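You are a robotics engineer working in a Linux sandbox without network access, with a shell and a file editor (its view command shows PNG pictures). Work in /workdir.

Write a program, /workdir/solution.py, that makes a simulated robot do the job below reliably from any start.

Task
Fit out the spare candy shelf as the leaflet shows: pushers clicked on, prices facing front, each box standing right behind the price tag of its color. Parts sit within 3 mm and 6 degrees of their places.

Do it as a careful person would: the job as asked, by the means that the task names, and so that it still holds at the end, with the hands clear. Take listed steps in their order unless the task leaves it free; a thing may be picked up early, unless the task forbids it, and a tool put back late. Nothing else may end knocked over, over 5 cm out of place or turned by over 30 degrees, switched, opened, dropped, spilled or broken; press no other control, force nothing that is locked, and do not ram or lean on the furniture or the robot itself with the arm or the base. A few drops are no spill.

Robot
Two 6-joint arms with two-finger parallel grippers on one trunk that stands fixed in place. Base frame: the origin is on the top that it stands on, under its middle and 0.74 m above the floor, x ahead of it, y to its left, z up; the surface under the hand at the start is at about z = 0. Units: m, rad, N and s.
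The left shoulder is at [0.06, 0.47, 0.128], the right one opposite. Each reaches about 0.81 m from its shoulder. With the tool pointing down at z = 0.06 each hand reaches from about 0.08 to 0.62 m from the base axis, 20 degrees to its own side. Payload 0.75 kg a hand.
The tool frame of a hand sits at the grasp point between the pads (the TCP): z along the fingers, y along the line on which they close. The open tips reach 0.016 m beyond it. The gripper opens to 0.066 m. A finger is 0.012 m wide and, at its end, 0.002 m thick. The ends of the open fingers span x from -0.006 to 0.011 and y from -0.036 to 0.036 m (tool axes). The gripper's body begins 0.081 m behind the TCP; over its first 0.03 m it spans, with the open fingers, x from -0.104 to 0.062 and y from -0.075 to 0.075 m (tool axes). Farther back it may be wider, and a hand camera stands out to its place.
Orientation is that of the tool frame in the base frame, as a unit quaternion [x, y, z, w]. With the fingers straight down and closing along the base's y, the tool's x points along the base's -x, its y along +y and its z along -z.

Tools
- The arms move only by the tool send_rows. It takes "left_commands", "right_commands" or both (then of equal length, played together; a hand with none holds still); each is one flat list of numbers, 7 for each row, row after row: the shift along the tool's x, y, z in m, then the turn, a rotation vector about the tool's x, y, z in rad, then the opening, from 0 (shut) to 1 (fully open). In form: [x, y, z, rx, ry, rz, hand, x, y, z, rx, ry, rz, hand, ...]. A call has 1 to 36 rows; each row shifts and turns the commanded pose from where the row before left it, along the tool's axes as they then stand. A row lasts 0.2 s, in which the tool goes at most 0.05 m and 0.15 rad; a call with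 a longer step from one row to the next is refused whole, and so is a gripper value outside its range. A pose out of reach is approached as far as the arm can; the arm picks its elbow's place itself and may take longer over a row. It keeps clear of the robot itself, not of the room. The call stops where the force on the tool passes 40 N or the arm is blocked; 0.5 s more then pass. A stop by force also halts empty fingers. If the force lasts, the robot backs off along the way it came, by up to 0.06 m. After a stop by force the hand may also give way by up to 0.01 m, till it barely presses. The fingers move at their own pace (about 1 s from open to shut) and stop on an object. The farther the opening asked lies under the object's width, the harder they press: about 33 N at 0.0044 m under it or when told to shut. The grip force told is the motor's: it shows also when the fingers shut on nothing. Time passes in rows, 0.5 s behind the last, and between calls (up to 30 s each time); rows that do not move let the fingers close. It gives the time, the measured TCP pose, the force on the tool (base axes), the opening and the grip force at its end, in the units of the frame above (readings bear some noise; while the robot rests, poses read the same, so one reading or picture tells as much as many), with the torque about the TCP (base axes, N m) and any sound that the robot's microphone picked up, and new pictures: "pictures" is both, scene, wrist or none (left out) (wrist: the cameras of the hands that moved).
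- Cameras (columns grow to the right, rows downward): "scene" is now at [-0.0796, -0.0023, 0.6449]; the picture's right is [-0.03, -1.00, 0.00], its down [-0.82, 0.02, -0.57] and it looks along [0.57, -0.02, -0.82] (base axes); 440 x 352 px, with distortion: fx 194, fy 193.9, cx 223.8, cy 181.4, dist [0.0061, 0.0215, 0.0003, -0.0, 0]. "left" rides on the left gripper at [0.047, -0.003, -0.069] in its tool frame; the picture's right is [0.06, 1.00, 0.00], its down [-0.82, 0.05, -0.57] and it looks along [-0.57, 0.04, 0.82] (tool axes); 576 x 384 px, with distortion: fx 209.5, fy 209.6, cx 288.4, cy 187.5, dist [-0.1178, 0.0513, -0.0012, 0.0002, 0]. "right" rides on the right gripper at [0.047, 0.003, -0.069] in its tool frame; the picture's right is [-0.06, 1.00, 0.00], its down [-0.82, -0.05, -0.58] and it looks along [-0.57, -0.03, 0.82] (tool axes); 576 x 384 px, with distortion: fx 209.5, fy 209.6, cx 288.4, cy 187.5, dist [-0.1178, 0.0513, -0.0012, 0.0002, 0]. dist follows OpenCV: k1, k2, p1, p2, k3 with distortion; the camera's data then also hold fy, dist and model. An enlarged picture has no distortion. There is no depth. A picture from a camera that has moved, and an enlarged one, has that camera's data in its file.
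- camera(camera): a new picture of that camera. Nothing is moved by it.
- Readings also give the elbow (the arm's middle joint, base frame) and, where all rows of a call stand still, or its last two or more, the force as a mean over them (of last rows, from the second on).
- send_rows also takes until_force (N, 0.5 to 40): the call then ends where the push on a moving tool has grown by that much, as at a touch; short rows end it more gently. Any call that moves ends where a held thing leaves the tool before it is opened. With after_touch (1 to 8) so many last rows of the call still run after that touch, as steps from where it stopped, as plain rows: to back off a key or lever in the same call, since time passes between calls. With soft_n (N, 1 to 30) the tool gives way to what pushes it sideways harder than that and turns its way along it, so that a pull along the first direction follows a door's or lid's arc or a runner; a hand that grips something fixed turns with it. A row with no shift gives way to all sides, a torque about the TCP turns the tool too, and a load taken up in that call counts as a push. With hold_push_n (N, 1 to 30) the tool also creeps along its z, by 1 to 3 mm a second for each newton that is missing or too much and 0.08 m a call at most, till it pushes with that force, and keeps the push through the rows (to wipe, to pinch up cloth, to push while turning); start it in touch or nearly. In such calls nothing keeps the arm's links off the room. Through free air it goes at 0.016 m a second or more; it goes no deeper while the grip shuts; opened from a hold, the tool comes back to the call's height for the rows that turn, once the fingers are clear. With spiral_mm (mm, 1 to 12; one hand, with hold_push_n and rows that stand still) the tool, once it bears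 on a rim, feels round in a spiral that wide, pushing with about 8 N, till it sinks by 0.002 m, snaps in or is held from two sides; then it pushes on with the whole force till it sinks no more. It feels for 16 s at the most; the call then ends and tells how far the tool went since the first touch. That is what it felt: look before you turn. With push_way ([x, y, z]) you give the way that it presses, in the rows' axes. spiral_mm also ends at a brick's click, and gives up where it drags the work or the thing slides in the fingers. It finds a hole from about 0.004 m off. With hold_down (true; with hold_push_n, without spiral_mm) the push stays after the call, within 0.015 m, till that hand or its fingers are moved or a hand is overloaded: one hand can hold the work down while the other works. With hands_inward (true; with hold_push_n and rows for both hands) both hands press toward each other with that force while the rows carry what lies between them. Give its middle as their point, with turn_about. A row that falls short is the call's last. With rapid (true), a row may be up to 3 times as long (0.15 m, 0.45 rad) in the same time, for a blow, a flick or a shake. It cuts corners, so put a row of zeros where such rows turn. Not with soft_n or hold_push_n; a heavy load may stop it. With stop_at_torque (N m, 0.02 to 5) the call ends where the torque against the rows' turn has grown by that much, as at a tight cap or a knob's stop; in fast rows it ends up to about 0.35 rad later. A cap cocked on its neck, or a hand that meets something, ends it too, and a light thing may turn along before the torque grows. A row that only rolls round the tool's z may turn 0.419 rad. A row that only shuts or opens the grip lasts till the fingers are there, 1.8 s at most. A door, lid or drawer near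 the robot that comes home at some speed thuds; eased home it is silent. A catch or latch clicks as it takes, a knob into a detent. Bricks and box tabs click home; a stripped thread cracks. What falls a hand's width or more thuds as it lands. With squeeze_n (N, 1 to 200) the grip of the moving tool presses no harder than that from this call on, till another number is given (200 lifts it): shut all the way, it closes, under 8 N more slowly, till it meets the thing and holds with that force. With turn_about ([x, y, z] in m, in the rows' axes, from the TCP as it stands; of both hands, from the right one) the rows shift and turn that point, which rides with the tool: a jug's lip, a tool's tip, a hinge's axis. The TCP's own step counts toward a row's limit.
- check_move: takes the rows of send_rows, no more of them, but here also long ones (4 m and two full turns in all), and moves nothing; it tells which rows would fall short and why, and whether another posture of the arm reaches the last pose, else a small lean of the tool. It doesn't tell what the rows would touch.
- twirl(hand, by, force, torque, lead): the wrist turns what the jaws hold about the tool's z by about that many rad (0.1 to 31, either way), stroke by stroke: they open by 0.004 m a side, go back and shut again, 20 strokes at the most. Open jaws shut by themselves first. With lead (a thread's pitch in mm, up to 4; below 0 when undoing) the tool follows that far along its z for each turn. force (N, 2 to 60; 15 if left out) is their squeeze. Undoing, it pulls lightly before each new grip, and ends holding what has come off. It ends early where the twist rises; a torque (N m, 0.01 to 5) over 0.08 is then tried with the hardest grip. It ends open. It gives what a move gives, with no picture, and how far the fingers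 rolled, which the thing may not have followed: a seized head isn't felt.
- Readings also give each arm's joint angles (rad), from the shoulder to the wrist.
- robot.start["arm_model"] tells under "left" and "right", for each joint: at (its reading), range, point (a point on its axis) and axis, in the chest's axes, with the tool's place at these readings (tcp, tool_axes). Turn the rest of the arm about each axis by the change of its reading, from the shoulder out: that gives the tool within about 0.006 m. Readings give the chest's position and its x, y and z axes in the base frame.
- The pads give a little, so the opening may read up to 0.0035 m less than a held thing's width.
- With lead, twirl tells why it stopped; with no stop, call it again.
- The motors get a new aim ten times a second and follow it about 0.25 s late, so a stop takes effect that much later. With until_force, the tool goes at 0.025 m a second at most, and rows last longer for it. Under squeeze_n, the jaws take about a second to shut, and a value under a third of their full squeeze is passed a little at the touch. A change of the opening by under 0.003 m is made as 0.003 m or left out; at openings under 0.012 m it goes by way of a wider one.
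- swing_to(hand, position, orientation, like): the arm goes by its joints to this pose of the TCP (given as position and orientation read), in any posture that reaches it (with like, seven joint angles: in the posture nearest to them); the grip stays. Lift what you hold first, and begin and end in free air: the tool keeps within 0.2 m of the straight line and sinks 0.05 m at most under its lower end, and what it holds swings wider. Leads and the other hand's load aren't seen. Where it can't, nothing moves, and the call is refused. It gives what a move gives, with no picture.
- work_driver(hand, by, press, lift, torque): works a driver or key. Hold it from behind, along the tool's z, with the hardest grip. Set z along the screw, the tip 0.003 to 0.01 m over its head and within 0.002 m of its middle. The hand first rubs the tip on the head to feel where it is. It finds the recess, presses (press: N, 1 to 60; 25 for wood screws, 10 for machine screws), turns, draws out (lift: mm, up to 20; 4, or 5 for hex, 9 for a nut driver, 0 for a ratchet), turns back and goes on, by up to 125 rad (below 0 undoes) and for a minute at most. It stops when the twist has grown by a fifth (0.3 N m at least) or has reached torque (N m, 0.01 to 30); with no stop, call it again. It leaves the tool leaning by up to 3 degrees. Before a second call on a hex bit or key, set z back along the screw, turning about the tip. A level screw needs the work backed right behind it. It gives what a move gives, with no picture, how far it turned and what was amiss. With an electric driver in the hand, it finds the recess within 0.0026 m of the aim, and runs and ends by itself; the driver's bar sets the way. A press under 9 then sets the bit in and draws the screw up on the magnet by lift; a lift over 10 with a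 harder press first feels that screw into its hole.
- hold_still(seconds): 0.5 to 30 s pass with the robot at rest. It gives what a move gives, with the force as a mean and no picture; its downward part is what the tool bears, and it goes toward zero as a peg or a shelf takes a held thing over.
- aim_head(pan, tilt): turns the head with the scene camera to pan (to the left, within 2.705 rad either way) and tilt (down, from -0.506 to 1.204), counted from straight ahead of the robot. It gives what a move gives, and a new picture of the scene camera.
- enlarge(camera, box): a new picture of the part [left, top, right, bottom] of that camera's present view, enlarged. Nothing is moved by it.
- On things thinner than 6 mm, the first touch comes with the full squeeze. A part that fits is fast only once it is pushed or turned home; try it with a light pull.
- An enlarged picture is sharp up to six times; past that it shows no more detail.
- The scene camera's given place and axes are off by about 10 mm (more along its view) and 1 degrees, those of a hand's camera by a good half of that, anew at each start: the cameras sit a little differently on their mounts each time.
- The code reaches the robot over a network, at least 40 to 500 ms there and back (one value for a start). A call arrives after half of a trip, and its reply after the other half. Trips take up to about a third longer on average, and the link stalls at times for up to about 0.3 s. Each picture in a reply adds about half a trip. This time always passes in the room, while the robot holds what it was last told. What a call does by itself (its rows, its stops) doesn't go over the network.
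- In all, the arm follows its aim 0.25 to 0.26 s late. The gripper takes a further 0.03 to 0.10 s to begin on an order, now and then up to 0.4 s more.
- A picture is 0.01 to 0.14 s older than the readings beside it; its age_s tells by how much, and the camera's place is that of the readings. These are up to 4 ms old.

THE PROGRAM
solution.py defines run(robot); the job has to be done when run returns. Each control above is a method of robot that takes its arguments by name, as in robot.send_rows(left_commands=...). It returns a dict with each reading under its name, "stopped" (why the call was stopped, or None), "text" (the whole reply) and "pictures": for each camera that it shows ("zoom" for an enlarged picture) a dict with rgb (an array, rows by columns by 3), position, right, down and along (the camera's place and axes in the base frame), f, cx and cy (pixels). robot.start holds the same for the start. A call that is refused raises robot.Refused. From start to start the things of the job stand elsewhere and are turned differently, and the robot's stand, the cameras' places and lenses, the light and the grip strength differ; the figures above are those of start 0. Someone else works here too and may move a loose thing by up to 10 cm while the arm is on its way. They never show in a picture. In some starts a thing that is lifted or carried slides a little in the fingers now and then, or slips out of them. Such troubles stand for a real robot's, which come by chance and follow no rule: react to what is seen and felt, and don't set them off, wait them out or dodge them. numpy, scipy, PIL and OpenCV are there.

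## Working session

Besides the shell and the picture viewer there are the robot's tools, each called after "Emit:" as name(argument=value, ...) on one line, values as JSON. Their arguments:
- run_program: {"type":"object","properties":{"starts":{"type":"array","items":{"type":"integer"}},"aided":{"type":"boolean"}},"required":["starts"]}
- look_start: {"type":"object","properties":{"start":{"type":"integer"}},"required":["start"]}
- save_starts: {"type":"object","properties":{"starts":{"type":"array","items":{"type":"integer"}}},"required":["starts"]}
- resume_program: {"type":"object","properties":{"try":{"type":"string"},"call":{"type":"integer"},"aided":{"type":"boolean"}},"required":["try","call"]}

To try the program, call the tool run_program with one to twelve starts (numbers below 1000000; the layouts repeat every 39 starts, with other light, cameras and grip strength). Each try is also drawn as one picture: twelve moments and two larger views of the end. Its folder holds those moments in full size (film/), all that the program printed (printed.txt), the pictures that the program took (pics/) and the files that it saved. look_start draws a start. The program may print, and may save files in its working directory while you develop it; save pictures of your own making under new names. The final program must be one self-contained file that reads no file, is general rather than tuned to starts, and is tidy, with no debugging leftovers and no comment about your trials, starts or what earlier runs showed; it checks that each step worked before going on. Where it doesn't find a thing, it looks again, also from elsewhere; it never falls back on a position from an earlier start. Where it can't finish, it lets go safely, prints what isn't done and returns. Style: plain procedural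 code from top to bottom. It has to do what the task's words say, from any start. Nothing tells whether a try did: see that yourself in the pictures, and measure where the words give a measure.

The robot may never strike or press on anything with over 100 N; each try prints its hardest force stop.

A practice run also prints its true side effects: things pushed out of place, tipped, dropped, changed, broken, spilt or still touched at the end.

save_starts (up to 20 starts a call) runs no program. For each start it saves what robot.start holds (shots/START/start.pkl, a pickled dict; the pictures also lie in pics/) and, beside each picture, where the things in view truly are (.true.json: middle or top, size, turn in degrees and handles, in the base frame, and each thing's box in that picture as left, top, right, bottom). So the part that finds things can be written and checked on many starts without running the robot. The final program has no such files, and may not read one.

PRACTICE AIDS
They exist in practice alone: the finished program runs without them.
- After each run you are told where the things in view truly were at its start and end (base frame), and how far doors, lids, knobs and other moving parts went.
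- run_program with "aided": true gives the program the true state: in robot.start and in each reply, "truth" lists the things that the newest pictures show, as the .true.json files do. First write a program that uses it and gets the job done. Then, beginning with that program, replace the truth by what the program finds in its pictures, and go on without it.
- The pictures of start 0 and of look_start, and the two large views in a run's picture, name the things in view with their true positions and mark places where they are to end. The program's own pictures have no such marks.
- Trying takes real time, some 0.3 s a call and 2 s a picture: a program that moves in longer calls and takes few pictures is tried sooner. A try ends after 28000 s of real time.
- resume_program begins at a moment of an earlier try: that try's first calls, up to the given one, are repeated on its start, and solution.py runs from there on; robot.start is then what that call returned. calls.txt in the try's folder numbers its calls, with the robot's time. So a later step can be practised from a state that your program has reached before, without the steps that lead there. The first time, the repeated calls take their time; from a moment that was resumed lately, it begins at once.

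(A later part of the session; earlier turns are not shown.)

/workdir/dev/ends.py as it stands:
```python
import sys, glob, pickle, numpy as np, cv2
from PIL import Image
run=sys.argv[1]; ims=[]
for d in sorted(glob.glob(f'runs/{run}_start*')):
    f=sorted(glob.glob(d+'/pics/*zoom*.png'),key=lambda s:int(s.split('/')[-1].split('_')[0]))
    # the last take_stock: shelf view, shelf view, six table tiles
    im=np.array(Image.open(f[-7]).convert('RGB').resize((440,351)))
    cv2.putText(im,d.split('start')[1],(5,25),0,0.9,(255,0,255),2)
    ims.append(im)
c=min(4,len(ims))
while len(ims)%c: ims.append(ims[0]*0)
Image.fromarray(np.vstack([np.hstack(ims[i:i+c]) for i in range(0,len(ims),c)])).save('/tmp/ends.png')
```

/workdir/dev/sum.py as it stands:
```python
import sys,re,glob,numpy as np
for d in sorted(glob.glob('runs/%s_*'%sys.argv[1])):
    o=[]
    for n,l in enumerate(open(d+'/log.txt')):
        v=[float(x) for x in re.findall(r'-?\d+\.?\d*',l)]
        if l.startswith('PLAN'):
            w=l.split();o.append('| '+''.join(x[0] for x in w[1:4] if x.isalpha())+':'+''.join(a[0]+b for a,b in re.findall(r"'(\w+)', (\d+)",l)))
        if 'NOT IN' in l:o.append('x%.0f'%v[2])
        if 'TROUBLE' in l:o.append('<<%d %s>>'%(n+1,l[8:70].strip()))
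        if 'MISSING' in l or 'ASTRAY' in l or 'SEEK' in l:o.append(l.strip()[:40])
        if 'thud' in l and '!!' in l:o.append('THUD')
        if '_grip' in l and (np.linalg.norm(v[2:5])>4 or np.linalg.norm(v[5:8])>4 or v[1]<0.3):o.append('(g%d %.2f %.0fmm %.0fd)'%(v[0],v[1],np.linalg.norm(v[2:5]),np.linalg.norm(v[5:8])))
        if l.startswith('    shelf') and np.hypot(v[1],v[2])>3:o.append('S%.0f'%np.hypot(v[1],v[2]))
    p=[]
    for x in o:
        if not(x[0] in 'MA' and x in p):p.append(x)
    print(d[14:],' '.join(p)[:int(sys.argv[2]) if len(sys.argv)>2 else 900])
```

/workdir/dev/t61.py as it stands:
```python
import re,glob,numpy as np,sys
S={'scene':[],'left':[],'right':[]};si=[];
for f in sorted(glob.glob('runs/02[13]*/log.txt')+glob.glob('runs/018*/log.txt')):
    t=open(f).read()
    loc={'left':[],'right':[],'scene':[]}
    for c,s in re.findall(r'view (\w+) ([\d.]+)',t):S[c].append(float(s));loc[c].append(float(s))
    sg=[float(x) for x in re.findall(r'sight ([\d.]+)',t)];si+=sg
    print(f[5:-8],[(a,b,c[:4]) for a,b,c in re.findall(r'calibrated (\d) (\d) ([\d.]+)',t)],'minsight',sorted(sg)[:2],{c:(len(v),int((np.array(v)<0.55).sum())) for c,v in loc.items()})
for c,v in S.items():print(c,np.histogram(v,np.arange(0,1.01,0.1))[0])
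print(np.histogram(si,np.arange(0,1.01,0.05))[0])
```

Emit:
run_program(starts=[141,136,129,149,151,152,156,157,158,159,160,161])

```text
start 141: the program ran to its end; ended at 1170 s after 797 calls; force stops 0; side effects: none; picture: runs/025_start141/film.png
truly, at the start (base frame, m): lane divider middle [0.249, 0.346, 0.033], turned -81.0 degrees; lane divider middle [0.258, 0.292, 0.033], turned -81.0 degrees; red price tag middle [0.488, -0.204, 0.023], turned -66.0 degrees; raisin box middle [0.438, -0.32, 0.05], turned 97.0 degrees; green price tag middle [0.327, -0.276, 0.023], turned -66.0 degrees; mint box middle [0.506, -0.285, 0.05], turned 89.0 degrees; yellow price tag middle [0.407, -0.24, 0.023], turned -66.0 degrees; fruit chew box middle [0.37, -0.372, 0.05], turned -66.0 degrees; lane pusher middle [0.182, 0.198, 0.036], turned -81.0 degrees; lane pusher middle [0.269, 0.213, 0.036], turned -81.0 degrees; lane pusher middle [0.356, 0.227, 0.036], turned -81.0 degrees; spare candy shelf middle [0.349, -0.005, 0.03], turned -76.0 degrees; divider tray middle [0.262, 0.267, 0.009], turned -81.0 degrees; candy tray middle [0.43, -0.29, 0.007], turned -66.0 degrees; candy shelf leaflet middle [0.507, 0.342, 0.133], turned -76.0 degrees
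truly, at the end (base frame, m): lane divider middle [0.353, -0.047, 0.034], turned 104.0 degrees; lane divider middle [0.334, 0.031, 0.034], turned 104.0 degrees; red price tag middle [0.221, 0.045, 0.027], turned -76.0 degrees; raisin box middle [0.242, 0.05, 0.051], turned 103.0 degrees; green price tag middle [0.24, -0.033, 0.027], turned -77.0 degrees; mint box middle [0.26, -0.028, 0.051], turned -76.0 degrees; yellow price tag middle [0.259, -0.111, 0.027], turned -77.0 degrees; fruit chew box middle [0.28, -0.105, 0.051], turned 103.0 degrees; lane pusher middle [0.419, -0.073, 0.041], turned -75.0 degrees; lane pusher middle [0.401, 0.005, 0.041], turned -76.0 degrees; lane pusher middle [0.382, 0.084, 0.041], turned -76.0 degrees; divider tray middle [0.262, 0.268, 0.009], turned -81.0 degrees; candy tray middle [0.43, -0.29, 0.007], turned -66.0 degrees; candy shelf leaflet middle [0.507, 0.342, 0.133], turned -76.0 degrees
The shelf is fitted out.

start 136: the program ran to its end; ended at 1318 s after 931 calls; force stops 0; side effects: none; picture: runs/025_start136/film.png
truly, at the start (base frame, m): lane divider middle [0.31, 0.317, 0.033], turned -100.0 degrees; lane divider middle [0.301, 0.263, 0.033], turned -100.0 degrees; red price tag middle [0.409, -0.295, 0.023], turned -90.0 degrees; raisin box middle [0.328, -0.422, 0.05], turned -36.0 degrees; green price tag middle [0.233, -0.294, 0.023], turned -90.0 degrees; mint box middle [0.408, -0.4, 0.05], turned -90.0 degrees; yellow price tag middle [0.321, -0.294, 0.023], turned -90.0 degrees; fruit chew box middle [0.232, -0.399, 0.05], turned -90.0 degrees; lane pusher middle [0.199, 0.199, 0.036], turned -100.0 degrees; lane pusher middle [0.292, 0.169, 0.022], turned 180.0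 degrees; lane pusher middle [0.372, 0.17, 0.036], turned -100.0 degrees; divider tray middle [0.297, 0.238, 0.009], turned -100.0 degrees; spare candy shelf middle [0.32, -0.033, 0.03], turned -91.0 degrees; candy shelf leaflet middle [0.559, 0.263, 0.133], turned -91.0 degrees; candy tray middle [0.321, -0.349, 0.007], turned -90.0 degrees
truly, at the end (base frame, m): lane divider middle [0.316, -0.073, 0.034], turned 89.0 degrees; lane divider middle [0.319, 0.008, 0.034], turned 89.0 degrees; red price tag middle [0.211, 0.051, 0.027], turned -91.0 degrees; raisin box middle [0.233, 0.05, 0.051], turned 89.0 degrees; green price tag middle [0.209, -0.03, 0.027], turned -91.0 degrees; mint box middle [0.232, -0.031, 0.051], turned -92.0 degrees; yellow price tag middle [0.209, -0.111, 0.027], turned -91.0 degrees; fruit chew box middle [0.229, -0.112, 0.051], turned -92.0 degrees; lane pusher middle [0.376, -0.034, 0.041], turned -91.0 degrees; lane pusher middle [0.374, -0.115, 0.041], turned -92.0 degrees; lane pusher middle [0.378, 0.047, 0.041], turned -92.0 degrees; candy tray middle [0.32, -0.349, 0.007], turned -90.0 degrees; divider tray middle [0.297, 0.239, 0.009], turned -100.0 degrees
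The shelf is fitted out.

start 129: the program ran to its end; ended at 1593 s after 831 calls; force stops 0; side effects: none; picture: runs/025_start129/film.png
truly, at the start (base frame, m): lane divider middle [0.161, 0.335, 0.033], turned -75.0 degrees; lane divider middle [0.176, 0.282, 0.033], turned -75.0 degrees; red price tag middle [0.412, -0.233, 0.023], turned -79.0 degrees; raisin box middle [0.33, -0.351, 0.05], turned 159.0 degrees; green price tag middle [0.239, -0.268, 0.023], turned -79.0 degrees; mint box middle [0.432, -0.336, 0.05], turned -79.0 degrees; yellow price tag middle [0.325, -0.25, 0.023], turned -79.0 degrees; fruit chew box middle [0.26, -0.371, 0.05], turned -79.0 degrees; lane pusher middle [0.11, 0.181, 0.036], turned -75.0 degrees; lane pusher middle [0.188, 0.188, 0.022], turned 91.0 degrees; lane pusher middle [0.272, 0.207, 0.022], turned 19.0 degrees; candy shelf leaflet middle [0.441, 0.291, 0.133], turned -81.0 degrees; candy tray middle [0.336, -0.304, 0.007], turned -79.0 degrees; spare candy shelf middle [0.259, -0.043, 0.03], turned -81.0 degrees; divider tray middle [0.182, 0.258, 0.009], turned -75.0 degrees
truly, at the end (base frame, m): lane divider middle [0.259, -0.085, 0.034], turned -81.0 degrees; lane divider middle [0.246, -0.005, 0.034], turned 100.0 degrees; red price tag middle [0.134, 0.017, 0.027], turned -80.0 degrees; raisin box middle [0.156, 0.021, 0.051], turned -81.0 degrees; green price tag middle [0.148, -0.062, 0.027], turned -81.0 degrees; mint box middle [0.169, -0.059, 0.051], turned 100.0 degrees; yellow price tag middle [0.16, -0.142, 0.027], turned -81.0 degrees; fruit chew box middle [0.18, -0.138, 0.051], turned -80.0 degrees; lane pusher middle [0.297, 0.044, 0.041], turned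 -81.0 degrees; lane pusher middle [0.323, -0.115, 0.041], turned -80.0 degrees; lane pusher middle [0.31, -0.035, 0.041], turned -81.0 degrees; divider tray middle [0.182, 0.258, 0.009], turned -75.0 degrees; candy tray middle [0.333, -0.305, 0.007], turned -78.0 degrees; candy shelf leaflet middle [0.441, 0.291, 0.133], turned -81.0 degrees
The shelf is fitted out.

start 149: the program ran to its end; ended at 1428 s after 804 calls; force stops 0; side effects: none; picture: runs/025_start149/film.png
truly, at the start (base frame, m): lane divider middle [0.329, 0.338, 0.033], turned -94.0 degrees; lane divider middle [0.325, 0.283, 0.033], turned -94.0 degrees; red price tag middle [0.431, -0.314, 0.023], turned -72.0 degrees; raisin box middle [0.378, -0.471, 0.05], turned -128.0 degrees; green price tag middle [0.264, -0.368, 0.023], turned -72.0 degrees; mint box middle [0.464, -0.414, 0.05], turned -72.0 degrees; yellow price tag middle [0.348, -0.341, 0.023], turned -72.0 degrees; fruit chew box middle [0.296, -0.468, 0.05], turned -72.0 degrees; lane pusher middle [0.22, 0.192, 0.022], turned -6.0 degrees; lane pusher middle [0.317, 0.204, 0.036], turned -94.0 degrees; lane pusher middle [0.39, 0.183, 0.022], turned -109.0 degrees; divider tray middle [0.323, 0.258, 0.009], turned -94.0 degrees; spare candy shelf middle [0.348, -0.07, 0.03], turned -90.0 degrees; candy shelf leaflet middle [0.581, 0.232, 0.133], turned -90.0 degrees; candy tray middle [0.365, -0.393, 0.007], turned -72.0 degrees
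truly, at the end (base frame, m): lane divider middle [0.342, -0.029, 0.034], turned 90.0 degrees; lane divider middle [0.342, -0.11, 0.034], turned -90.0 degrees; red price tag middle [0.235, 0.011, 0.027], turned -89.0 degrees; raisin box middle [0.257, 0.012, 0.051], turned -89.0 degrees; green price tag middle [0.235, -0.07, 0.027], turned -90.0 degrees; mint box middle [0.258, -0.071, 0.051], turned -90.0 degrees; yellow price tag middle [0.236, -0.152, 0.027], turned -89.0 degrees; fruit chew box middle [0.256, -0.151, 0.051], turned 91.0 degrees; lane pusher middle [0.401, -0.15, 0.041], turned -90.0 degrees; lane pusher middle [0.4, 0.012, 0.041], turned -90.0 degrees; lane pusher middle [0.401, -0.069, 0.041], turned -90.0 degrees; candy tray middle [0.364, -0.393, 0.007], turned -72.0 degrees; divider tray middle [0.323, 0.258, 0.009], turned -94.0 degrees
The shelf is fitted out.

start 151: the program ran to its end; ended at 1204 s after 815 calls; force stops 0; side effects: none; picture: runs/025_start151/film.png
truly, at the start (base frame, m): lane divider middle [0.391, 0.374, 0.033], turned -100.0 degrees; lane divider middle [0.382, 0.319, 0.033], turned -100.0 degrees; red price tag middle [0.42, -0.227, 0.023], turned -90.0 degrees; raisin box middle [0.332, -0.332, 0.05], turned -90.0 degrees; green price tag middle [0.244, -0.227, 0.023], turned -90.0 degrees; mint box middle [0.42, -0.332, 0.05], turned -90.0 degrees; yellow price tag middle [0.332, -0.227, 0.023], turned -90.0 degrees; fruit chew box middle [0.244, -0.332, 0.05], turned -90.0 degrees; lane pusher middle [0.274, 0.28, 0.022], turned 154.0 degrees; lane pusher middle [0.366, 0.241, 0.036], turned -100.0 degrees; lane pusher middle [0.453, 0.226, 0.036], turned -100.0 degrees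; divider tray middle [0.377, 0.295, 0.009], turned -100.0 degrees; spare candy shelf middle [0.357, 0.027, 0.03], turned -102.0 degrees; candy tray middle [0.332, -0.282, 0.007], turned -90.0 degrees; candy shelf leaflet middle [0.647, 0.274, 0.133], turned -102.0 degrees
truly, at the end (base frame, m): lane divider middle [0.343, -0.011, 0.034], turned 78.0 degrees; lane divider middle [0.36, 0.068, 0.034], turned -102.0 degrees; red price tag middle [0.263, 0.129, 0.027], turned -102.0 degrees; raisin box middle [0.283, 0.126, 0.051], turned -101.0 degrees; green price tag middle [0.246, 0.05, 0.027], turned -101.0 degrees; mint box middle [0.267, 0.046, 0.051], turned -102.0 degrees; yellow price tag middle [0.23, -0.029, 0.027], turned -102.0 degrees; fruit chew box middle [0.252, -0.034, 0.051], turned -102.0 degrees; lane pusher middle [0.392, -0.062, 0.041], turned -102.0 degrees; lane pusher middle [0.408, 0.017, 0.041], turned -102.0 degrees; lane pusher middle [0.424, 0.096, 0.041], turned -102.0 degrees; candy tray middle [0.332, -0.282, 0.007], turned -90.0 degrees; divider tray middle [0.377, 0.295, 0.009], turned -100.0 degrees
Trying again: the pusher is not where it was
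The shelf is fitted out.

start 152: the program ran to its end; ended at 1294 s after 884 calls; force stops 0; side effects: none; picture: runs/025_start152/film.png
truly, at the start (base frame, m): lane divider middle [0.213, 0.331, 0.033], turned -78.0 degrees; lane divider middle [0.224, 0.277, 0.033], turned -78.0 degrees; red price tag middle [0.459, -0.226, 0.023], turned -71.0 degrees; raisin box middle [0.406, -0.369, 0.05], turned -155.0 degrees; green price tag middle [0.292, -0.283, 0.023], turned -71.0 degrees; mint box middle [0.493, -0.325, 0.05], turned -71.0 degrees; yellow price tag middle [0.375, -0.254, 0.023], turned -71.0 degrees; fruit chew box middle [0.326, -0.382, 0.05], turned -71.0 degrees; lane pusher middle [0.14, 0.169, 0.022], turned -164.0 degrees; lane pusher middle [0.223, 0.18, 0.022], turned -167.0 degrees; lane pusher middle [0.302, 0.195, 0.022], turned -68.0 degrees; spare candy shelf middle [0.299, 0.002, 0.03], turned -78.0 degrees; divider tray middle [0.229, 0.252, 0.009], turned -78.0 degrees; candy shelf leaflet middle [0.467, 0.344, 0.133], turned -78.0 degrees; candy tray middle [0.393, -0.306, 0.007], turned -71.0 degrees
truly, at the end (base frame, m): lane divider middle [0.303, -0.04, 0.034], turned 101.0 degrees; lane divider middle [0.287, 0.04, 0.034], turned 101.0 degrees; red price tag middle [0.174, 0.059, 0.027], turned -78.0 degrees; raisin box middle [0.196, 0.062, 0.051], turned -79.0 degrees; green price tag middle [0.19, -0.021, 0.027], turned -78.0 degrees; mint box middle [0.211, -0.017, 0.051], turned -79.0 degrees; yellow price tag middle [0.206, -0.1, 0.027], turned -79.0 degrees; fruit chew box middle [0.227, -0.097, 0.051], turned 101.0 degrees; lane pusher middle [0.353, 0.011, 0.041], turned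 -79.0 degrees; lane pusher middle [0.369, -0.068, 0.041], turned -78.0 degrees; lane pusher middle [0.337, 0.091, 0.041], turned -79.0 degrees; divider tray middle [0.229, 0.253, 0.009], turned -78.0 degrees; candy tray middle [0.393, -0.306, 0.007], turned -71.0 degrees; candy shelf leaflet middle [0.467, 0.344, 0.133], turned -78.0 degrees
Trying again: the left arm stopped: the pusher slipped out
The shelf is fitted out.

start 156: the program ran to its end; ended at 1162 s after 798 calls; force stops 0; side effects: none; picture: runs/025_start156/film.png
truly, at the start (base frame, m): lane divider middle [0.346, 0.325, 0.033], turned -89.0 degrees; lane divider middle [0.347, 0.27, 0.033], turned -89.0 degrees; red price tag middle [0.466, -0.322, 0.023], turned -99.0 degrees; raisin box middle [0.363, -0.413, 0.05], turned -99.0 degrees; green price tag middle [0.292, -0.296, 0.023], turned -99.0 degrees; mint box middle [0.45, -0.426, 0.05], turned -99.0 degrees; yellow price tag middle [0.379, -0.309, 0.023], turned -99.0 degrees; fruit chew box middle [0.291, -0.398, 0.05], turned -178.0 degrees; lane pusher middle [0.258, 0.188, 0.036], turned -89.0 degrees; lane pusher middle [0.324, 0.195, 0.022], turned 79.0 degrees; lane pusher middle [0.434, 0.191, 0.036], turned -89.0 degrees; spare candy shelf middle [0.365, -0.052, 0.03], turned -89.0 degrees; divider tray middle [0.347, 0.245, 0.009], turned -89.0 degrees; candy tray middle [0.37, -0.364, 0.007], turned -99.0 degrees; candy shelf leaflet middle [0.595, 0.251, 0.133], turned -89.0 degrees
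truly, at the end (base frame, m): lane divider middle [0.359, -0.012, 0.034], turned 91.0 degrees; lane divider middle [0.36, -0.093, 0.034], turned -89.0 degrees; red price tag middle [0.251, 0.027, 0.027], turned -90.0 degrees; raisin box middle [0.273, 0.027, 0.051], turned 88.0 degrees; green price tag middle [0.252, -0.054, 0.027], turned -90.0 degrees; mint box middle [0.274, -0.054, 0.051], turned 90.0 degrees; yellow price tag middle [0.253, -0.135, 0.027], turned -90.0 degrees; fruit chew box middle [0.274, -0.134, 0.051], turned -90.0 degrees; lane pusher middle [0.419, -0.132, 0.041], turned -89.0 degrees; lane pusher middle [0.418, -0.051, 0.041], turned -89.0 degrees; lane pusher middle [0.416, 0.03, 0.041], turned -89.0 degrees; candy tray middle [0.37, -0.364, 0.007], turned -98.0 degrees; divider tray middle [0.347, 0.243, 0.009], turned -89.0 degrees
Trying again: the pusher is not where it was
The shelf is fitted out.

start 157: the program ran to its end; ended at 1437 s after 764 calls; force stops 0; side effects: none; picture: runs/025_start157/film.png
truly, at the start (base frame, m): lane divider middle [0.411, 0.369, 0.033], turned -98.0 degrees; lane divider middle [0.403, 0.314, 0.033], turned -98.0 degrees; red price tag middle [0.443, -0.276, 0.023], turned -103.0 degrees; raisin box middle [0.333, -0.359, 0.05], turned -103.0 degrees; green price tag middle [0.271, -0.237, 0.023], turned -103.0 degrees; mint box middle [0.419, -0.379, 0.05], turned -103.0 degrees; yellow price tag middle [0.357, -0.257, 0.023], turned -103.0 degrees; fruit chew box middle [0.267, -0.321, 0.05], turned 28.0 degrees; lane pusher middle [0.302, 0.248, 0.036], turned -98.0 degrees; lane pusher middle [0.369, 0.222, 0.022], turned 92.0 degrees; lane pusher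 middle [0.476, 0.223, 0.036], turned -98.0 degrees; spare candy shelf middle [0.38, -0.003, 0.03], turned -96.0 degrees; candy tray middle [0.344, -0.31, 0.007], turned -103.0 degrees; divider tray middle [0.399, 0.289, 0.009], turned -98.0 degrees; candy shelf leaflet middle [0.647, 0.269, 0.133], turned -96.0 degrees
truly, at the end (base frame, m): lane divider middle [0.369, -0.043, 0.034], turned 84.0 degrees; lane divider middle [0.379, 0.038, 0.034], turned 84.0 degrees; red price tag middle [0.277, 0.09, 0.027], turned -96.0 degrees; raisin box middle [0.297, 0.088, 0.051], turned -96.0 degrees; green price tag middle [0.268, 0.009, 0.027], turned -97.0 degrees; mint box middle [0.29, 0.008, 0.051], turned -96.0 degrees; yellow price tag middle [0.259, -0.071, 0.027], turned -96.0 degrees; fruit chew box middle [0.279, -0.074, 0.051], turned 84.0 degrees; lane pusher middle [0.432, -0.009, 0.041], turned -96.0 degrees; lane pusher middle [0.423, -0.089, 0.041], turned -96.0 degrees; lane pusher middle [0.441, 0.072, 0.041], turned -96.0 degrees; candy tray middle [0.343, -0.31, 0.007], turned -103.0 degrees; divider tray middle [0.399, 0.29, 0.009], turned -98.0 degrees
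The shelf is fitted out.

start 158: the program ran to its end; ended at 1477 s after 820 calls; force stops 0; side effects: none; picture: runs/025_start158/film.png
truly, at the start (base frame, m): lane divider middle [0.34, 0.362, 0.033], turned -101.0 degrees; lane divider middle [0.329, 0.309, 0.033], turned -101.0 degrees; red price tag middle [0.346, -0.253, 0.023], turned -108.0 degrees; raisin box middle [0.246, -0.319, 0.05], turned 176.0 degrees; green price tag middle [0.179, -0.199, 0.023], turned -108.0 degrees; mint box middle [0.314, -0.353, 0.05], turned -108.0 degrees; yellow price tag middle [0.263, -0.226, 0.023], turned -108.0 degrees; fruit chew box middle [0.147, -0.299, 0.05], turned -108.0 degrees; lane pusher middle [0.225, 0.248, 0.036], turned -101.0 degrees; lane pusher middle [0.311, 0.231, 0.036], turned -101.0 degrees; lane pusher middle [0.375, 0.235, 0.022], turned -125.0 degrees; divider tray middle [0.324, 0.284, 0.009], turned -101.0 degrees; spare candy shelf middle [0.293, 0.005, 0.03], turned -101.0 degrees; candy shelf leaflet middle [0.582, 0.253, 0.133], turned -101.0 degrees; candy tray middle [0.246, -0.278, 0.007], turned -108.0 degrees
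truly, at the end (base frame, m): lane divider middle [0.294, 0.046, 0.034], turned 79.0 degrees; lane divider middle [0.279, -0.033, 0.034], turned 79.0 degrees; red price tag middle [0.198, 0.107, 0.027], turned -102.0 degrees; raisin box middle [0.218, 0.103, 0.051], turned -102.0 degrees; green price tag middle [0.182, 0.027, 0.027], turned -102.0 degrees; mint box middle [0.202, 0.023, 0.051], turned -102.0 degrees; yellow price tag middle [0.166, -0.052, 0.027], turned -102.0 degrees; fruit chew box middle [0.186, -0.055, 0.051], turned -102.0 degrees; lane pusher middle [0.344, -0.005, 0.041], turned -102.0 degrees; lane pusher middle [0.36, 0.074, 0.041], turned -102.0 degrees; lane pusher middle [0.328, -0.084, 0.041], turned -102.0 degrees; candy tray middle [0.245, -0.278, 0.007], turned -108.0 degrees; divider tray middle [0.324, 0.285, 0.009], turned -102.0 degrees
The shelf is fitted out.

start 159: the program ran to its end; ended at 1368 s after 780 calls; force stops 0; side effects: none; picture: runs/025_start159/film.png
truly, at the start (base frame, m): lane divider middle [0.313, 0.403, 0.033], turned -82.0 degrees; lane divider middle [0.321, 0.349, 0.033], turned -82.0 degrees; red price tag middle [0.423, -0.231, 0.023], turned -96.0 degrees; raisin box middle [0.308, -0.338, 0.05], turned 66.0 degrees; green price tag middle [0.248, -0.212, 0.023], turned -96.0 degrees; mint box middle [0.411, -0.335, 0.05], turned -96.0 degrees; yellow price tag middle [0.335, -0.221, 0.023], turned -96.0 degrees; fruit chew box middle [0.236, -0.316, 0.05], turned -96.0 degrees; lane pusher middle [0.243, 0.257, 0.036], turned -82.0 degrees; lane pusher middle [0.342, 0.256, 0.022], turned 20.0 degrees; lane pusher middle [0.417, 0.282, 0.036], turned -82.0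 degrees; spare candy shelf middle [0.342, 0.002, 0.03], turned -92.0 degrees; divider tray middle [0.324, 0.324, 0.009], turned -82.0 degrees; candy tray middle [0.329, -0.276, 0.007], turned -96.0 degrees; candy shelf leaflet middle [0.586, 0.295, 0.133], turned -92.0 degrees
truly, at the end (base frame, m): lane divider middle [0.335, -0.038, 0.034], turned 88.0 degrees; lane divider middle [0.337, 0.043, 0.034], turned 88.0 degrees; red price tag middle [0.231, 0.087, 0.027], turned -92.0 degrees; raisin box middle [0.253, 0.087, 0.051], turned 88.0 degrees; green price tag middle [0.229, 0.005, 0.027], turned -92.0 degrees; mint box middle [0.251, 0.004, 0.051], turned 88.0 degrees; yellow price tag middle [0.226, -0.074, 0.027], turned -92.0 degrees; fruit chew box middle [0.247, -0.077, 0.051], turned -93.0 degrees; lane pusher middle [0.397, 0.082, 0.041], turned -92.0 degrees; lane pusher middle [0.392, -0.08, 0.041], turned -92.0 degrees; lane pusher middle [0.394, 0.001, 0.041], turned -92.0 degrees; divider tray middle [0.324, 0.324, 0.009], turned -82.0 degrees; candy tray middle [0.327, -0.276, 0.007], turned -96.0 degrees
The shelf is fitted out.

start 160: the program ran to its end; ended at 1200 s after 769 calls; force stops 0; side effects: none; picture: runs/025_start160/film.png
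truly, at the start (base frame, m): lane divider middle [0.349, 0.315, 0.033], turned -89.0 degrees; lane divider middle [0.35, 0.26, 0.033], turned -89.0 degrees; red price tag middle [0.491, -0.306, 0.023], turned -96.0 degrees; raisin box middle [0.406, -0.403, 0.05], turned 30.0 degrees; green price tag middle [0.316, -0.287, 0.023], turned -96.0 degrees; mint box middle [0.48, -0.41, 0.05], turned -96.0 degrees; yellow price tag middle [0.404, -0.296, 0.023], turned -96.0 degrees; fruit chew box middle [0.323, -0.393, 0.05], turned -5.0 degrees; lane pusher middle [0.25, 0.17, 0.022], turned 88.0 degrees; lane pusher middle [0.349, 0.18, 0.036], turned -89.0 degrees; lane pusher middle [0.443, 0.17, 0.022], turned -59.0 degrees; divider tray middle [0.35, 0.235, 0.009], turned -89.0 degrees; candy tray middle [0.398, -0.351, 0.007], turned -96.0 degrees; spare candy shelf middle [0.371, -0.047, 0.03], turned -92.0 degrees; candy shelf leaflet middle [0.616, 0.245, 0.133], turned -92.0 degrees
truly, at the end (base frame, m): lane divider middle [0.367, -0.007, 0.034], turned 88.0 degrees; lane divider middle [0.364, -0.087, 0.034], turned -92.0 degrees; red price tag middle [0.262, 0.037, 0.027], turned -92.0 degrees; raisin box middle [0.283, 0.036, 0.051], turned 88.0 degrees; green price tag middle [0.258, -0.043, 0.027], turned -92.0 degrees; mint box middle [0.281, -0.045, 0.051], turned 88.0 degrees; yellow price tag middle [0.257, -0.124, 0.027], turned -92.0 degrees; fruit chew box middle [0.276, -0.126, 0.051], turned 89.0 degrees; lane pusher middle [0.424, -0.049, 0.041], turned -92.0 degrees; lane pusher middle [0.426, 0.032, 0.041], turned -92.0 degrees; lane pusher middle [0.421, -0.13, 0.041], turned -92.0 degrees; candy tray middle [0.396, -0.351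, 0.007], turned -96.0 degrees; divider tray middle [0.35, 0.236, 0.009], turned -89.0 degrees
The shelf is fitted out.

start 161: the program ran to its end; ended at 1419 s after 847 calls; force stops 0; side effects: none; picture: runs/025_start161/film.png
truly, at the start (base frame, m): lane divider middle [0.283, 0.315, 0.033], turned -82.0 degrees; lane divider middle [0.291, 0.261, 0.033], turned -82.0 degrees; red price tag middle [0.413, -0.271, 0.023], turned -74.0 degrees; raisin box middle [0.379, -0.417, 0.05], turned 106.0 degrees; green price tag middle [0.244, -0.32, 0.023], turned -74.0 degrees; mint box middle [0.442, -0.372, 0.05], turned -74.0 degrees; yellow price tag middle [0.328, -0.296, 0.023], turned -74.0 degrees; fruit chew box middle [0.273, -0.421, 0.05], turned -74.0 degrees; lane pusher middle [0.212, 0.169, 0.036], turned -82.0 degrees; lane pusher middle [0.3, 0.181, 0.036], turned -82.0 degrees; lane pusher middle [0.387, 0.193, 0.036], turned -82.0 degrees; spare candy shelf middle [0.325, -0.063, 0.03], turned -89.0 degrees; candy tray middle [0.344, -0.349, 0.007], turned -74.0 degrees; divider tray middle [0.294, 0.236, 0.009], turned -82.0 degrees; candy shelf leaflet middle [0.558, 0.239, 0.133], turned -89.0 degrees
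truly, at the end (base frame, m): lane divider middle [0.32, -0.022, 0.034], turned 90.0 degrees; lane divider middle [0.322, -0.103, 0.034], turned -90.0 degrees; red price tag middle [0.214, 0.018, 0.027], turned -90.0 degrees; raisin box middle [0.234, 0.019, 0.051], turned -90.0 degrees; green price tag middle [0.213, -0.062, 0.027], turned -90.0 degrees; mint box middle [0.236, -0.063, 0.051], turned -89.0 degrees; yellow price tag middle [0.215, -0.143, 0.027], turned -90.0 degrees; fruit chew box middle [0.235, -0.144, 0.051], turned 91.0 degrees; lane pusher middle [0.38, -0.143, 0.041], turned -89.0 degrees; lane pusher middle [0.379, -0.062, 0.041], turned -90.0 degrees; lane pusher middle [0.378, 0.019, 0.041], turned -90.0 degrees; candy tray middle [0.343, -0.349, 0.007], turned -74.0 degrees; divider tray middle [0.294, 0.237, 0.009], turned -82.0 degrees
The shelf is fitted out.
```

```bash
cd /workdir; python3 dev/sum.py 025 700; python3 dev/ends.py 025; sed -i "s#sorted(glob.glob('runs/02\[13\]\*/log.txt')+glob.glob('runs/018\*/log.txt'))#sorted(glob.glob('runs/%s*/log.txt'%sys.argv[1]))#; s#calibrated (\\\\d) (\\\\d)#calibrated (\\\\d+) (\\\\d+)#" dev/t61.py; python3 dev/t61.py 025
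```

```text
129 | d:l34 (g98 0.66 7mm 1d) | d:l50r19 (g162 0.45 22mm 3d) (g183 0.73 23mm 3d) x18 | p:l26 | p:l117r27 | p:l117r27 | rpt:r133 | gpt:r165 | ypt:r135 x10 | rb:r44 | gb:r44 | yb:r45
136 | d:l34 (g96 0.58 4mm 1d) (g126 0.59 7mm 1d) x16 S4 (g167 0.59 3mm 12d) x13 S8 | d:l38 (g242 0.72 5mm 0d) | p:l26 | p:l24 | p:l116r27 (g425 0.56 4mm 1d) | rpt:r165 x9 x9 x10 | gpt:r133 x10 | ypt:r135 | rb:r42 | gb:r45 | yb:r45
141 | d:l34 | d:l38 (g174 0.67 13mm 0d) | p:l26 | p:l24 | p:r51 | rpt:r134 | gpt:r165 x10 | ypt:r165 x10 | rb:r47 (g619 0.63 6mm 2d) | gb:r44 | yb:r44
149 | d:l36 (g94 0.60 5mm 1d) | d:l50r19 (g157 0.64 5mm 7d) (g175 0.53 9mm 8d) | p:l24 | p:l116r26 | p:l117r27 | rpt:r165 | gpt:r165 | gpt:r0 | ypt:r135 | rb:r45 | gb:r45 | yb:r44
151 | d:l34 (g99 0.65 5mm 1d) | d:l34 | p:l27 | p:l25 | p:l116r27 <<194 the pusher is not where it was [525.4, 325]>> | p:l117r27 | rpt:r284l349r291 | gpt:r165 | ypt:r165 | rb:r49 | gb:r47 | yb:r45 (g781 0.42 4mm 2d)
152 MISSING green box SEEK green box [ 502.6 -324.3   49.4] | d:l34 (g102 0.50 7mm 1d) | d:l36 (g166 0.54 17mm 2d) | p:l116r48 | p:l116r28 <<171 the left arm stopped: the pusher slipped out [516.2, 297]>> MISSING pusher SEEK pusher [256.1 130.4  20. ] | p:l112r28 | p:l116r28 | rpt:r134 (g462 0.76 5mm 1d) | gpt:r165 | ypt:r135 x10 x10 x10 | rb:r47 | gb:r45 | yb:r44 (g837 0.56 4mm 1d)
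156 | d:l36 | d:l16 (g160 0.59 10mm 1d) | p:l25 | p:l4 <<155 the pusher is not where it was [453.2, 272]>> | p:r15 | p:l117r28 | rpt:r165 | gpt:r135 | ypt:r133 | rb:r42 | gb:r44 | yb:r45 x0
157 | d:l34 (g101 0.61 8mm 1d) | d:l36 (g166 0.69 9mm 1d) | p:l27 | p:l4 | p:l117r27 | rpt:r166 | gpt:r165 | ypt:r133 | rb:r49 | gb:r47 | yb:r45
158 MISSING divider SEEK divider [327.5 361.1  32.5] | d:l34 (g106 0.57 6mm 1d) | d:l34 | p:l26 | p:l27 | p:l116r27 | rpt:r167 | gpt:r165 (g467 0.78 5mm 2d) x10 | ypt:r135 (g545 0.90 5mm 2d) x10 x10 x6 | rb:r42 | gb:r45 | yb:r45
159 | d:l34 (g101 0.56 6mm 1d) | d:l36 (g168 0.54 7mm 1d) | p:l26 (g231 0.70 7mm 2d) | p:l25 | p:l117r27 (g357 0.74 6mm 3d) | rpt:r167 | gpt:r165 | ypt:r135 | rb:r47 | gb:r44 | yb:r45
160 | d:l36 (g105 0.61 5mm 0d) | d:l16 (g158 0.56 4mm 4d) | p:l25 | p:l117r29 | p:l117r27 | rpt:r165 | gpt:r135 | ypt:r135 (g541 0.90 7mm 2d) | rb:r83 | gb:r44 | yb:r44 (g722 0.65 8mm 2d)
161 | d:l34 (g97 0.44 8mm 0d) | d:l16 (g167 0.30 25mm 0d) (g178 0.64 32mm 1d) x45 x53 x57 | p:l24 | p:l4 | p:r31 | rpt:r165 | gpt:r133 | gpt:r0 | ypt:r135 | rb:r44 | gb:r45 | yb:r44
025_start129 [('11', '11', '0.90'), ('12', '12', '2.30')] minsight [0.78, 0.8] {'left': (41, 0), 'right': (41, 0), 'scene': (41, 0)}
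025_start136 [('10', '10', '2.92'), ('12', '12', '1.63')] minsight [0.68, 0.73] {'left': (50, 0), 'right': (50, 0), 'scene': (50, 0)}
025_start141 [('12', '12', '0.84'), ('12', '12', '0.86')] minsight [0.67, 0.77] {'left': (40, 0), 'right': (40, 0), 'scene': (40, 0)}
025_start149 [('10', '10', '1.03'), ('12', '12', '1.08')] minsight [0.73, 0.76] {'left': (38, 0), 'right': (38, 0), 'scene': (38, 0)}
025_start151 [('12', '12', '0.97'), ('12', '12', '1.10')] minsight [0.7, 0.74] {'left': (38, 1), 'right': (38, 0), 'scene': (38, 0)}
025_start152 [('10', '10', '0.94'), ('12', '12', '0.82')] minsight [0.65, 0.77] {'left': (42, 0), 'right': (42, 0), 'scene': (42, 0)}
025_start156 [('10', '10', '0.82'), ('12', '12', '1.08')] minsight [0.71, 0.76] {'left': (40, 0), 'right': (40, 0), 'scene': (40, 0)}
025_start157 [('12', '12', '1.41'), ('12', '12', '1.00')] minsight [0.73, 0.75] {'left': (38, 0), 'right': (38, 0), 'scene': (38, 0)}
025_start158 [('12', '12', '0.60'), ('12', '12', '0.86')] minsight [0.79, 0.79] {'left': (43, 0), 'right': (43, 0), 'scene': (43, 0)}
025_start159 [('12', '12', '0.82'), ('12', '12', '0.78')] minsight [0.76, 0.78] {'left': (38, 0), 'right': (38, 0), 'scene': (38, 0)}
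025_start160 [('11', '11', '1.07'), ('12', '12', '1.36')] minsight [0.77, 0.78] {'left': (38, 0), 'right': (38, 0), 'scene': (38, 0)}
025_start161 [('11', '11', '1.06'), ('12', '12', '1.72')] minsight [0.72, 0.79] {'left': (42, 0), 'right': (42, 0), 'scene': (42, 0)}
scene [  0   0   0   0   0   2  59 274 152   1]
left [  0   0   0   0   0   9  71 273 135   0]
right [  0   0   0   0   0   5  43 221 215   4]
[  0   0   0   0   0   0   0   0   0   0   0   0   0   4   7  36 126  80
  24   0]
```

View /tmp/ends.png

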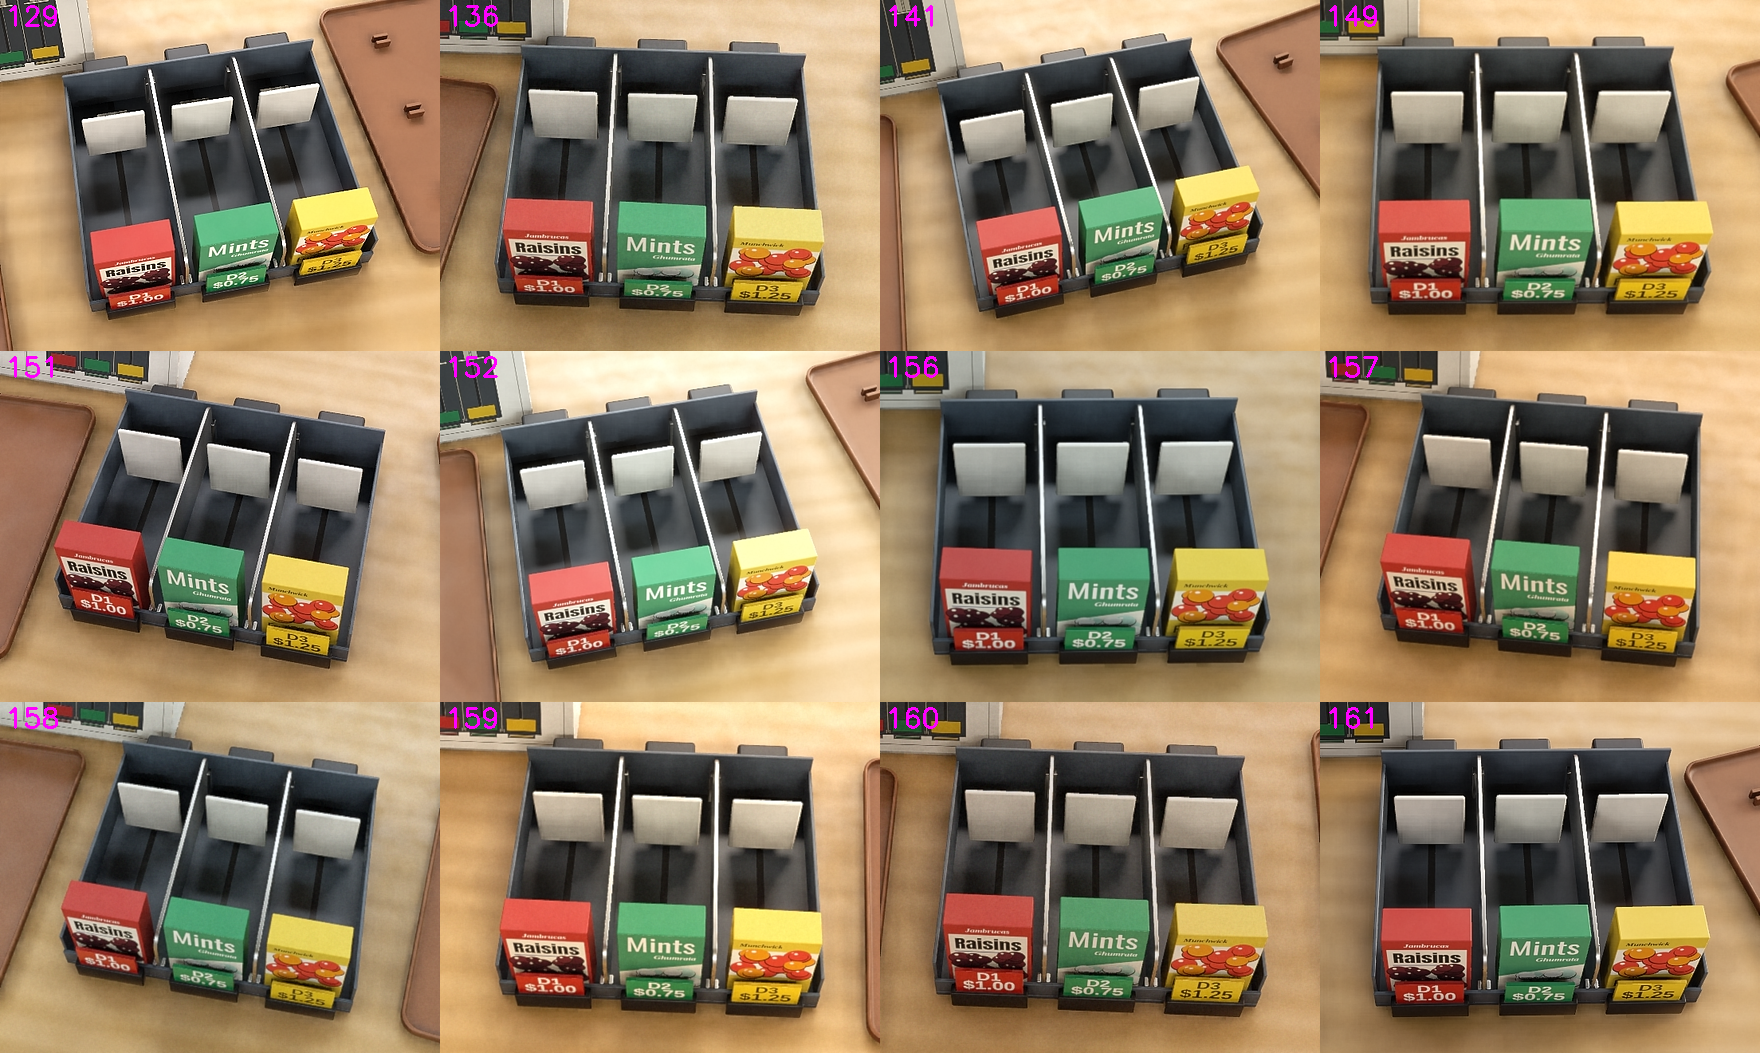

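```bash
cd /workdir && awk '/PLAN divider/{n++} n==2' runs/025_start161/log.txt | awk '/PLAN pusher/{exit} 1' | cut -c1-150 | head -90
```

```text
PLAN divider 4.3 [('left', 16)] 326.4
   0153_take divider like 0.75 moved [-9.6  0.3  2.4 -0.2  0.2 -0.5] 335.4
   0155_take divider like 0.61 moved [-5.1 -0.3  1.2  0.1  0.5  0.2] 338.1
   closed 0.0023 [ 0.5  0.8  1.4 -0.2 -0.2 -0.2]
    shelf 0.64 [-0.2 -0.1  0. ]
    view scene 0.65 [-0.2  0.1 -0.2  0.  -0.2 -0. ]
    view left 0.80 [1.1 0.5 0.3 0.1 0.2 0.1]
    view right 0.79 [-0.3  0.4 -0.3 -0.   0.  -0.1]
   0167_grip divider like 0.30 moved [ 22.6  -0.4 -10.6  -0.3  -0.1  -0.2] 359.5
    shelf 0.61 [-0.1  0.   0. ]
    view scene 0.62 [ 0.   0.1 -0.4  0.  -0.2 -0. ]
    view left 0.80 [ 0.8  0.2  0.4  0.2  0.1 -0. ]
    view right 0.78 [-0.2  0.5 -0.3  0.1 -0.  -0.1]
   0178_grip divider like 0.64 moved [-25.4   0.8  19.7   0.   -1.   -1.1] 376.2
     lower [-1.5  0.8  1.  -1.2  0.3] z 50.1 [  1.6 -16.8  -2.2] 
     lower [-0.5  0.5  0.9 -1.2  0.3] z 49.9 [ 0.3 -7.2 -2.1] 
     lower [-0.6  0.3  0.8 -1.2  0.2] z 49.9 [ 0.6 -6.5 -1.6] 
     lower [ 1.1 -0.4  0.6 -1.2  0.2] z 49.8 [-0.2 -8.  -1.8] 
     lower [-1.   0.2  0.7 -1.3  0.4] z 50.0 [ 1.2 -4.  -2. ] 
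     lower [ 0.5  0.5  0.8 -1.2  0.4] z 50.1 [ 0.1 -6.9 -3.1] 
     lower [ 0.3 -0.3  0.7 -1.2  0.2] z 49.7 [  0.8 -12.1  -2.3] 
     lower [ 0.4 -0.3  0.7 -1.2  0.2] z 49.7 [  0.7 -15.6  -2.1] 
     lower [ 0.4 -0.1  0.7 -1.3  0.2] z 49.6 [  1.1 -16.1  -2.3] 
   NOT IN [  0.7   0.2  44.6   0.7 -10.3   0.2]
    shelf 0.71 [ 0.1  0.1 -0. ]
    view scene 0.72 [ 0.2 -0.  -0.5 -0.  -0.2 -0. ]
    view left 0.82 [ 0.8 -0.   0.3  0.2  0.   0. ]
    view right 0.80 [-0.2  0.3 -0.2  0.1 -0.  -0.1]
   0195_grip divider like 0.70 moved [-0.2  0.2 -0.   0.2 -0.  -0. ] 400.4
     lower [-0.2 -0.4 -0.1 -1.3  0.4] z 58.1 [ 0.2  2.8 -0.5] 
     lower [-0.2  0.  -0.1 -1.3  0.5] z 58.2 [ 0.1  6.2 -0.6] 
     lower [-0.2  0.  -0.1 -1.3  0.5] z 58.2 [-0.1  6.5 -1.3] 
     lower [-0.2  0.  -0.1 -1.3  0.5] z 58.2 [ 0.1  6.4 -1. ] 
     lower [-0.2  0.  -0.1 -1.3  0.5] z 58.2 [ 0.1  6.3 -1. ] 
     lower [-0.2  0.  -0.1 -1.3  0.5] z 58.2 [-0.1  6.3 -1.1] 
     lower [-0.2  0.  -0.1 -1.3  0.5] z 58.2 [-0.1  6.2 -1. ] 
     lower [-0.2  0.  -0.1 -1.3  0.5] z 58.2 [ 0.1  6.5 -0.9] 
     lower [-0.2  0.  -0.1 -1.3  0.5] z 58.2 [-0.1  6.6 -1.2] 
   NOT IN [  0.    0.9  53.2  -0.1 -10.3   0.5]
    shelf 0.71 [ 0. -0.  0.]
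    view scene 0.71 [-0.1  0.  -0.2 -0.  -0.2 -0. ]
    view left 0.80 [1.  0.1 0.3 0.2 0.  0. ]
    view right 0.81 [-0.3  0.3 -0.3  0.   0.  -0.1]
   0211_grip divider like 0.66 moved [ 0.  -0.1  0.   0.1  0.3 -0.1] 422.3
     lower [-0.5 -1.3 -0.1 -1.3  0.7] z 67.2 [ 0.   3.6 -1.9] 
     lower [-1.6  0.6  0.5 -1.2  0.4] z 62.3 [  1.5 -13.9  -1.1] 
     lower [-0.1 -0.3  0.3 -1.2  0.3] z 62.2 [ 0.4 -9.7 -2.1] 
     lower [-0.   0.2  0.5 -1.2  0.1] z 62.3 [-0.2  1.3 -2.9] 
     lower [-0.   0.2  0.5 -1.2  0.1] z 62.3 [-0.7  1.4 -3.1] 
     lower [-0.   0.2  0.5 -1.2  0.1] z 62.3 [-0.6  1.4 -2.8] 
     lower [-0.   0.2  0.5 -1.2  0.1] z 62.3 [-0.4  1.1 -2.9] 
     lower [-0.  -0.1  0.4 -1.2  0. ] z 62.3 [  0.2 -10.9  -1.7] 
     lower [-0.  -0.1  0.4 -1.2  0. ] z 62.3 [ 0.5 -9.2 -2. ] 
     lower [-0.  -0.1  0.4 -1.2  0. ] z 62.3 [ 0.4 -9.4 -1.9] 
   NOT IN [  0.5   0.2  57.3   0.4 -10.2   0.1]
    shelf 0.71 [ 0. -0. -0.]
    view scene 0.70 [ 0.   0.  -0.3 -0.1 -0.2 -0. ]
    view left 0.78 [0.8 0.1 0.4 0.1 0.1 0. ]
    view right 0.80 [-0.3  0.2 -0.3  0.   0.  -0.1]
   0228_grip divider like 0.68 moved [-0.3 -0.   1.2 -0.   0.3 -0. ] 445.8
    shelf 0.71 [0. 0. 0.]
    view scene 0.74 [ 0.1 -0.  -0.5 -0.1 -0.2 -0. ]
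    view left 0.84 [0.9 0.3 0.4 0.1 0.1 0. ]
    view right 0.80 [-0.3  0.3 -0.1  0.1  0.  -0.1]
   0237_grip divider like 0.73 moved [ 0.5 -0.3 -1.1 -0.  -0.4  0.1] 458.5
     lower [ 0.6 -0.2 -0.2 -0.4  0.1] z 46.5 [ 0.1 -2.3  1.6] 
     lower [ 0.6  0.3  0.  -0.4  0.1] z 44.2 [-0.7  5.4  0.6] 
     lower [-0.7  0.8  0.1 -0.4  0.5] z 41.7 [0.1 0.6 1. ] 
     lower [-0.6  0.4  0.1 -0.4  0.3] z 40.1 [-1.1  7.7  0.2] 
     lower [ 0.8 -0.2 -0.  -0.4  0.2] z 38.8 [-1.   5.7  0.7] 
     lower [ 0.8  0.2  0.1 -0.4  0.2] z 37.4 [-0.6  5.1  1. ] 
     lower [ 0.6  0.3  0.1 -0.5  0.5] z 37.3 [0.  8.5 0.5] 
     lower [-0.3 -0.1  0.  -0.5  0.5] z 36.7 [0.3 4.4 0.7] 
     lower [-0.2 -0.3 -0.1 -0.5  0.6] z 36.5 [-0.1  4.5  1.9] 
     lower [-0.8 -0.5 -0.  -0.5  0.5] z 34.4 [-0.2  2.9  1.4] 
     lower [-0.6 -0.   0.2 -0.5  0.3] z 32.9 [-1.3 12.1 -0.1] 
     lower [-0.2 -0.1  0.2 -0.5  0.3] z 30.8 [-1.8 13.4 -0.1] 
     lower [-0.4  0.   0.3 -0.4  0.2] z 28.8 [-0.7  7.6  0.7] 
     lower [-0.3 -0.2  0.4 -0.5  0.6] z 26.5 [-1.  14.3 -0.4] 
     lower [-0.1 -0.5  0.3 -0.5  0.5] z 26.5 [-0.   4.5  1.4] 
     lower [-1.2  0.4  0.4 -0.5  0.6] z 22.9 [ 0.8 -7.2  0.1] 
     lower [-0.7 -0.4  0.3 -0.5  0.4] z 22.0 [ 0.5 -9.  -1.1] 
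     lower [-0.2 -0.7  0.5 -0.7  0. ] z 21.0 [  0.3 -12.9   1. ] 
     lower [ 0.  -0.9  0.4 -0.7  0. ] z 21.0 [-0.2 -9.7  0.8] 
     lower [ 0.4 -0.8  0.4 -0.8 -0.1] z 20.8 [ -0.5 -13.4   2.5] 
     lower [ 0.4 -1.   0.3 -0.9 -0.1] z 20.8 [ -1.5 -12.6   3.3] 
     lower [ 0.6 -1.1 -0.1 -1.  -0.3] z 21.0 [ -0.9 -12.5   3.6] 
     lower [ 0.6 -0.7 -0.3 -1.  -0.3] z 20.8 [ -0.1 -13.3   4.2] 
     lower [ 0.7 -0.8 -0.4 -1.1 -0.3] z 20.7 [ -1.  -11.5   5.3] 
     lower [ 0.7 -1.  -0.7 -1.2 -0.4] z 20.7 [ -0.9 -11.8   6.1] 
```

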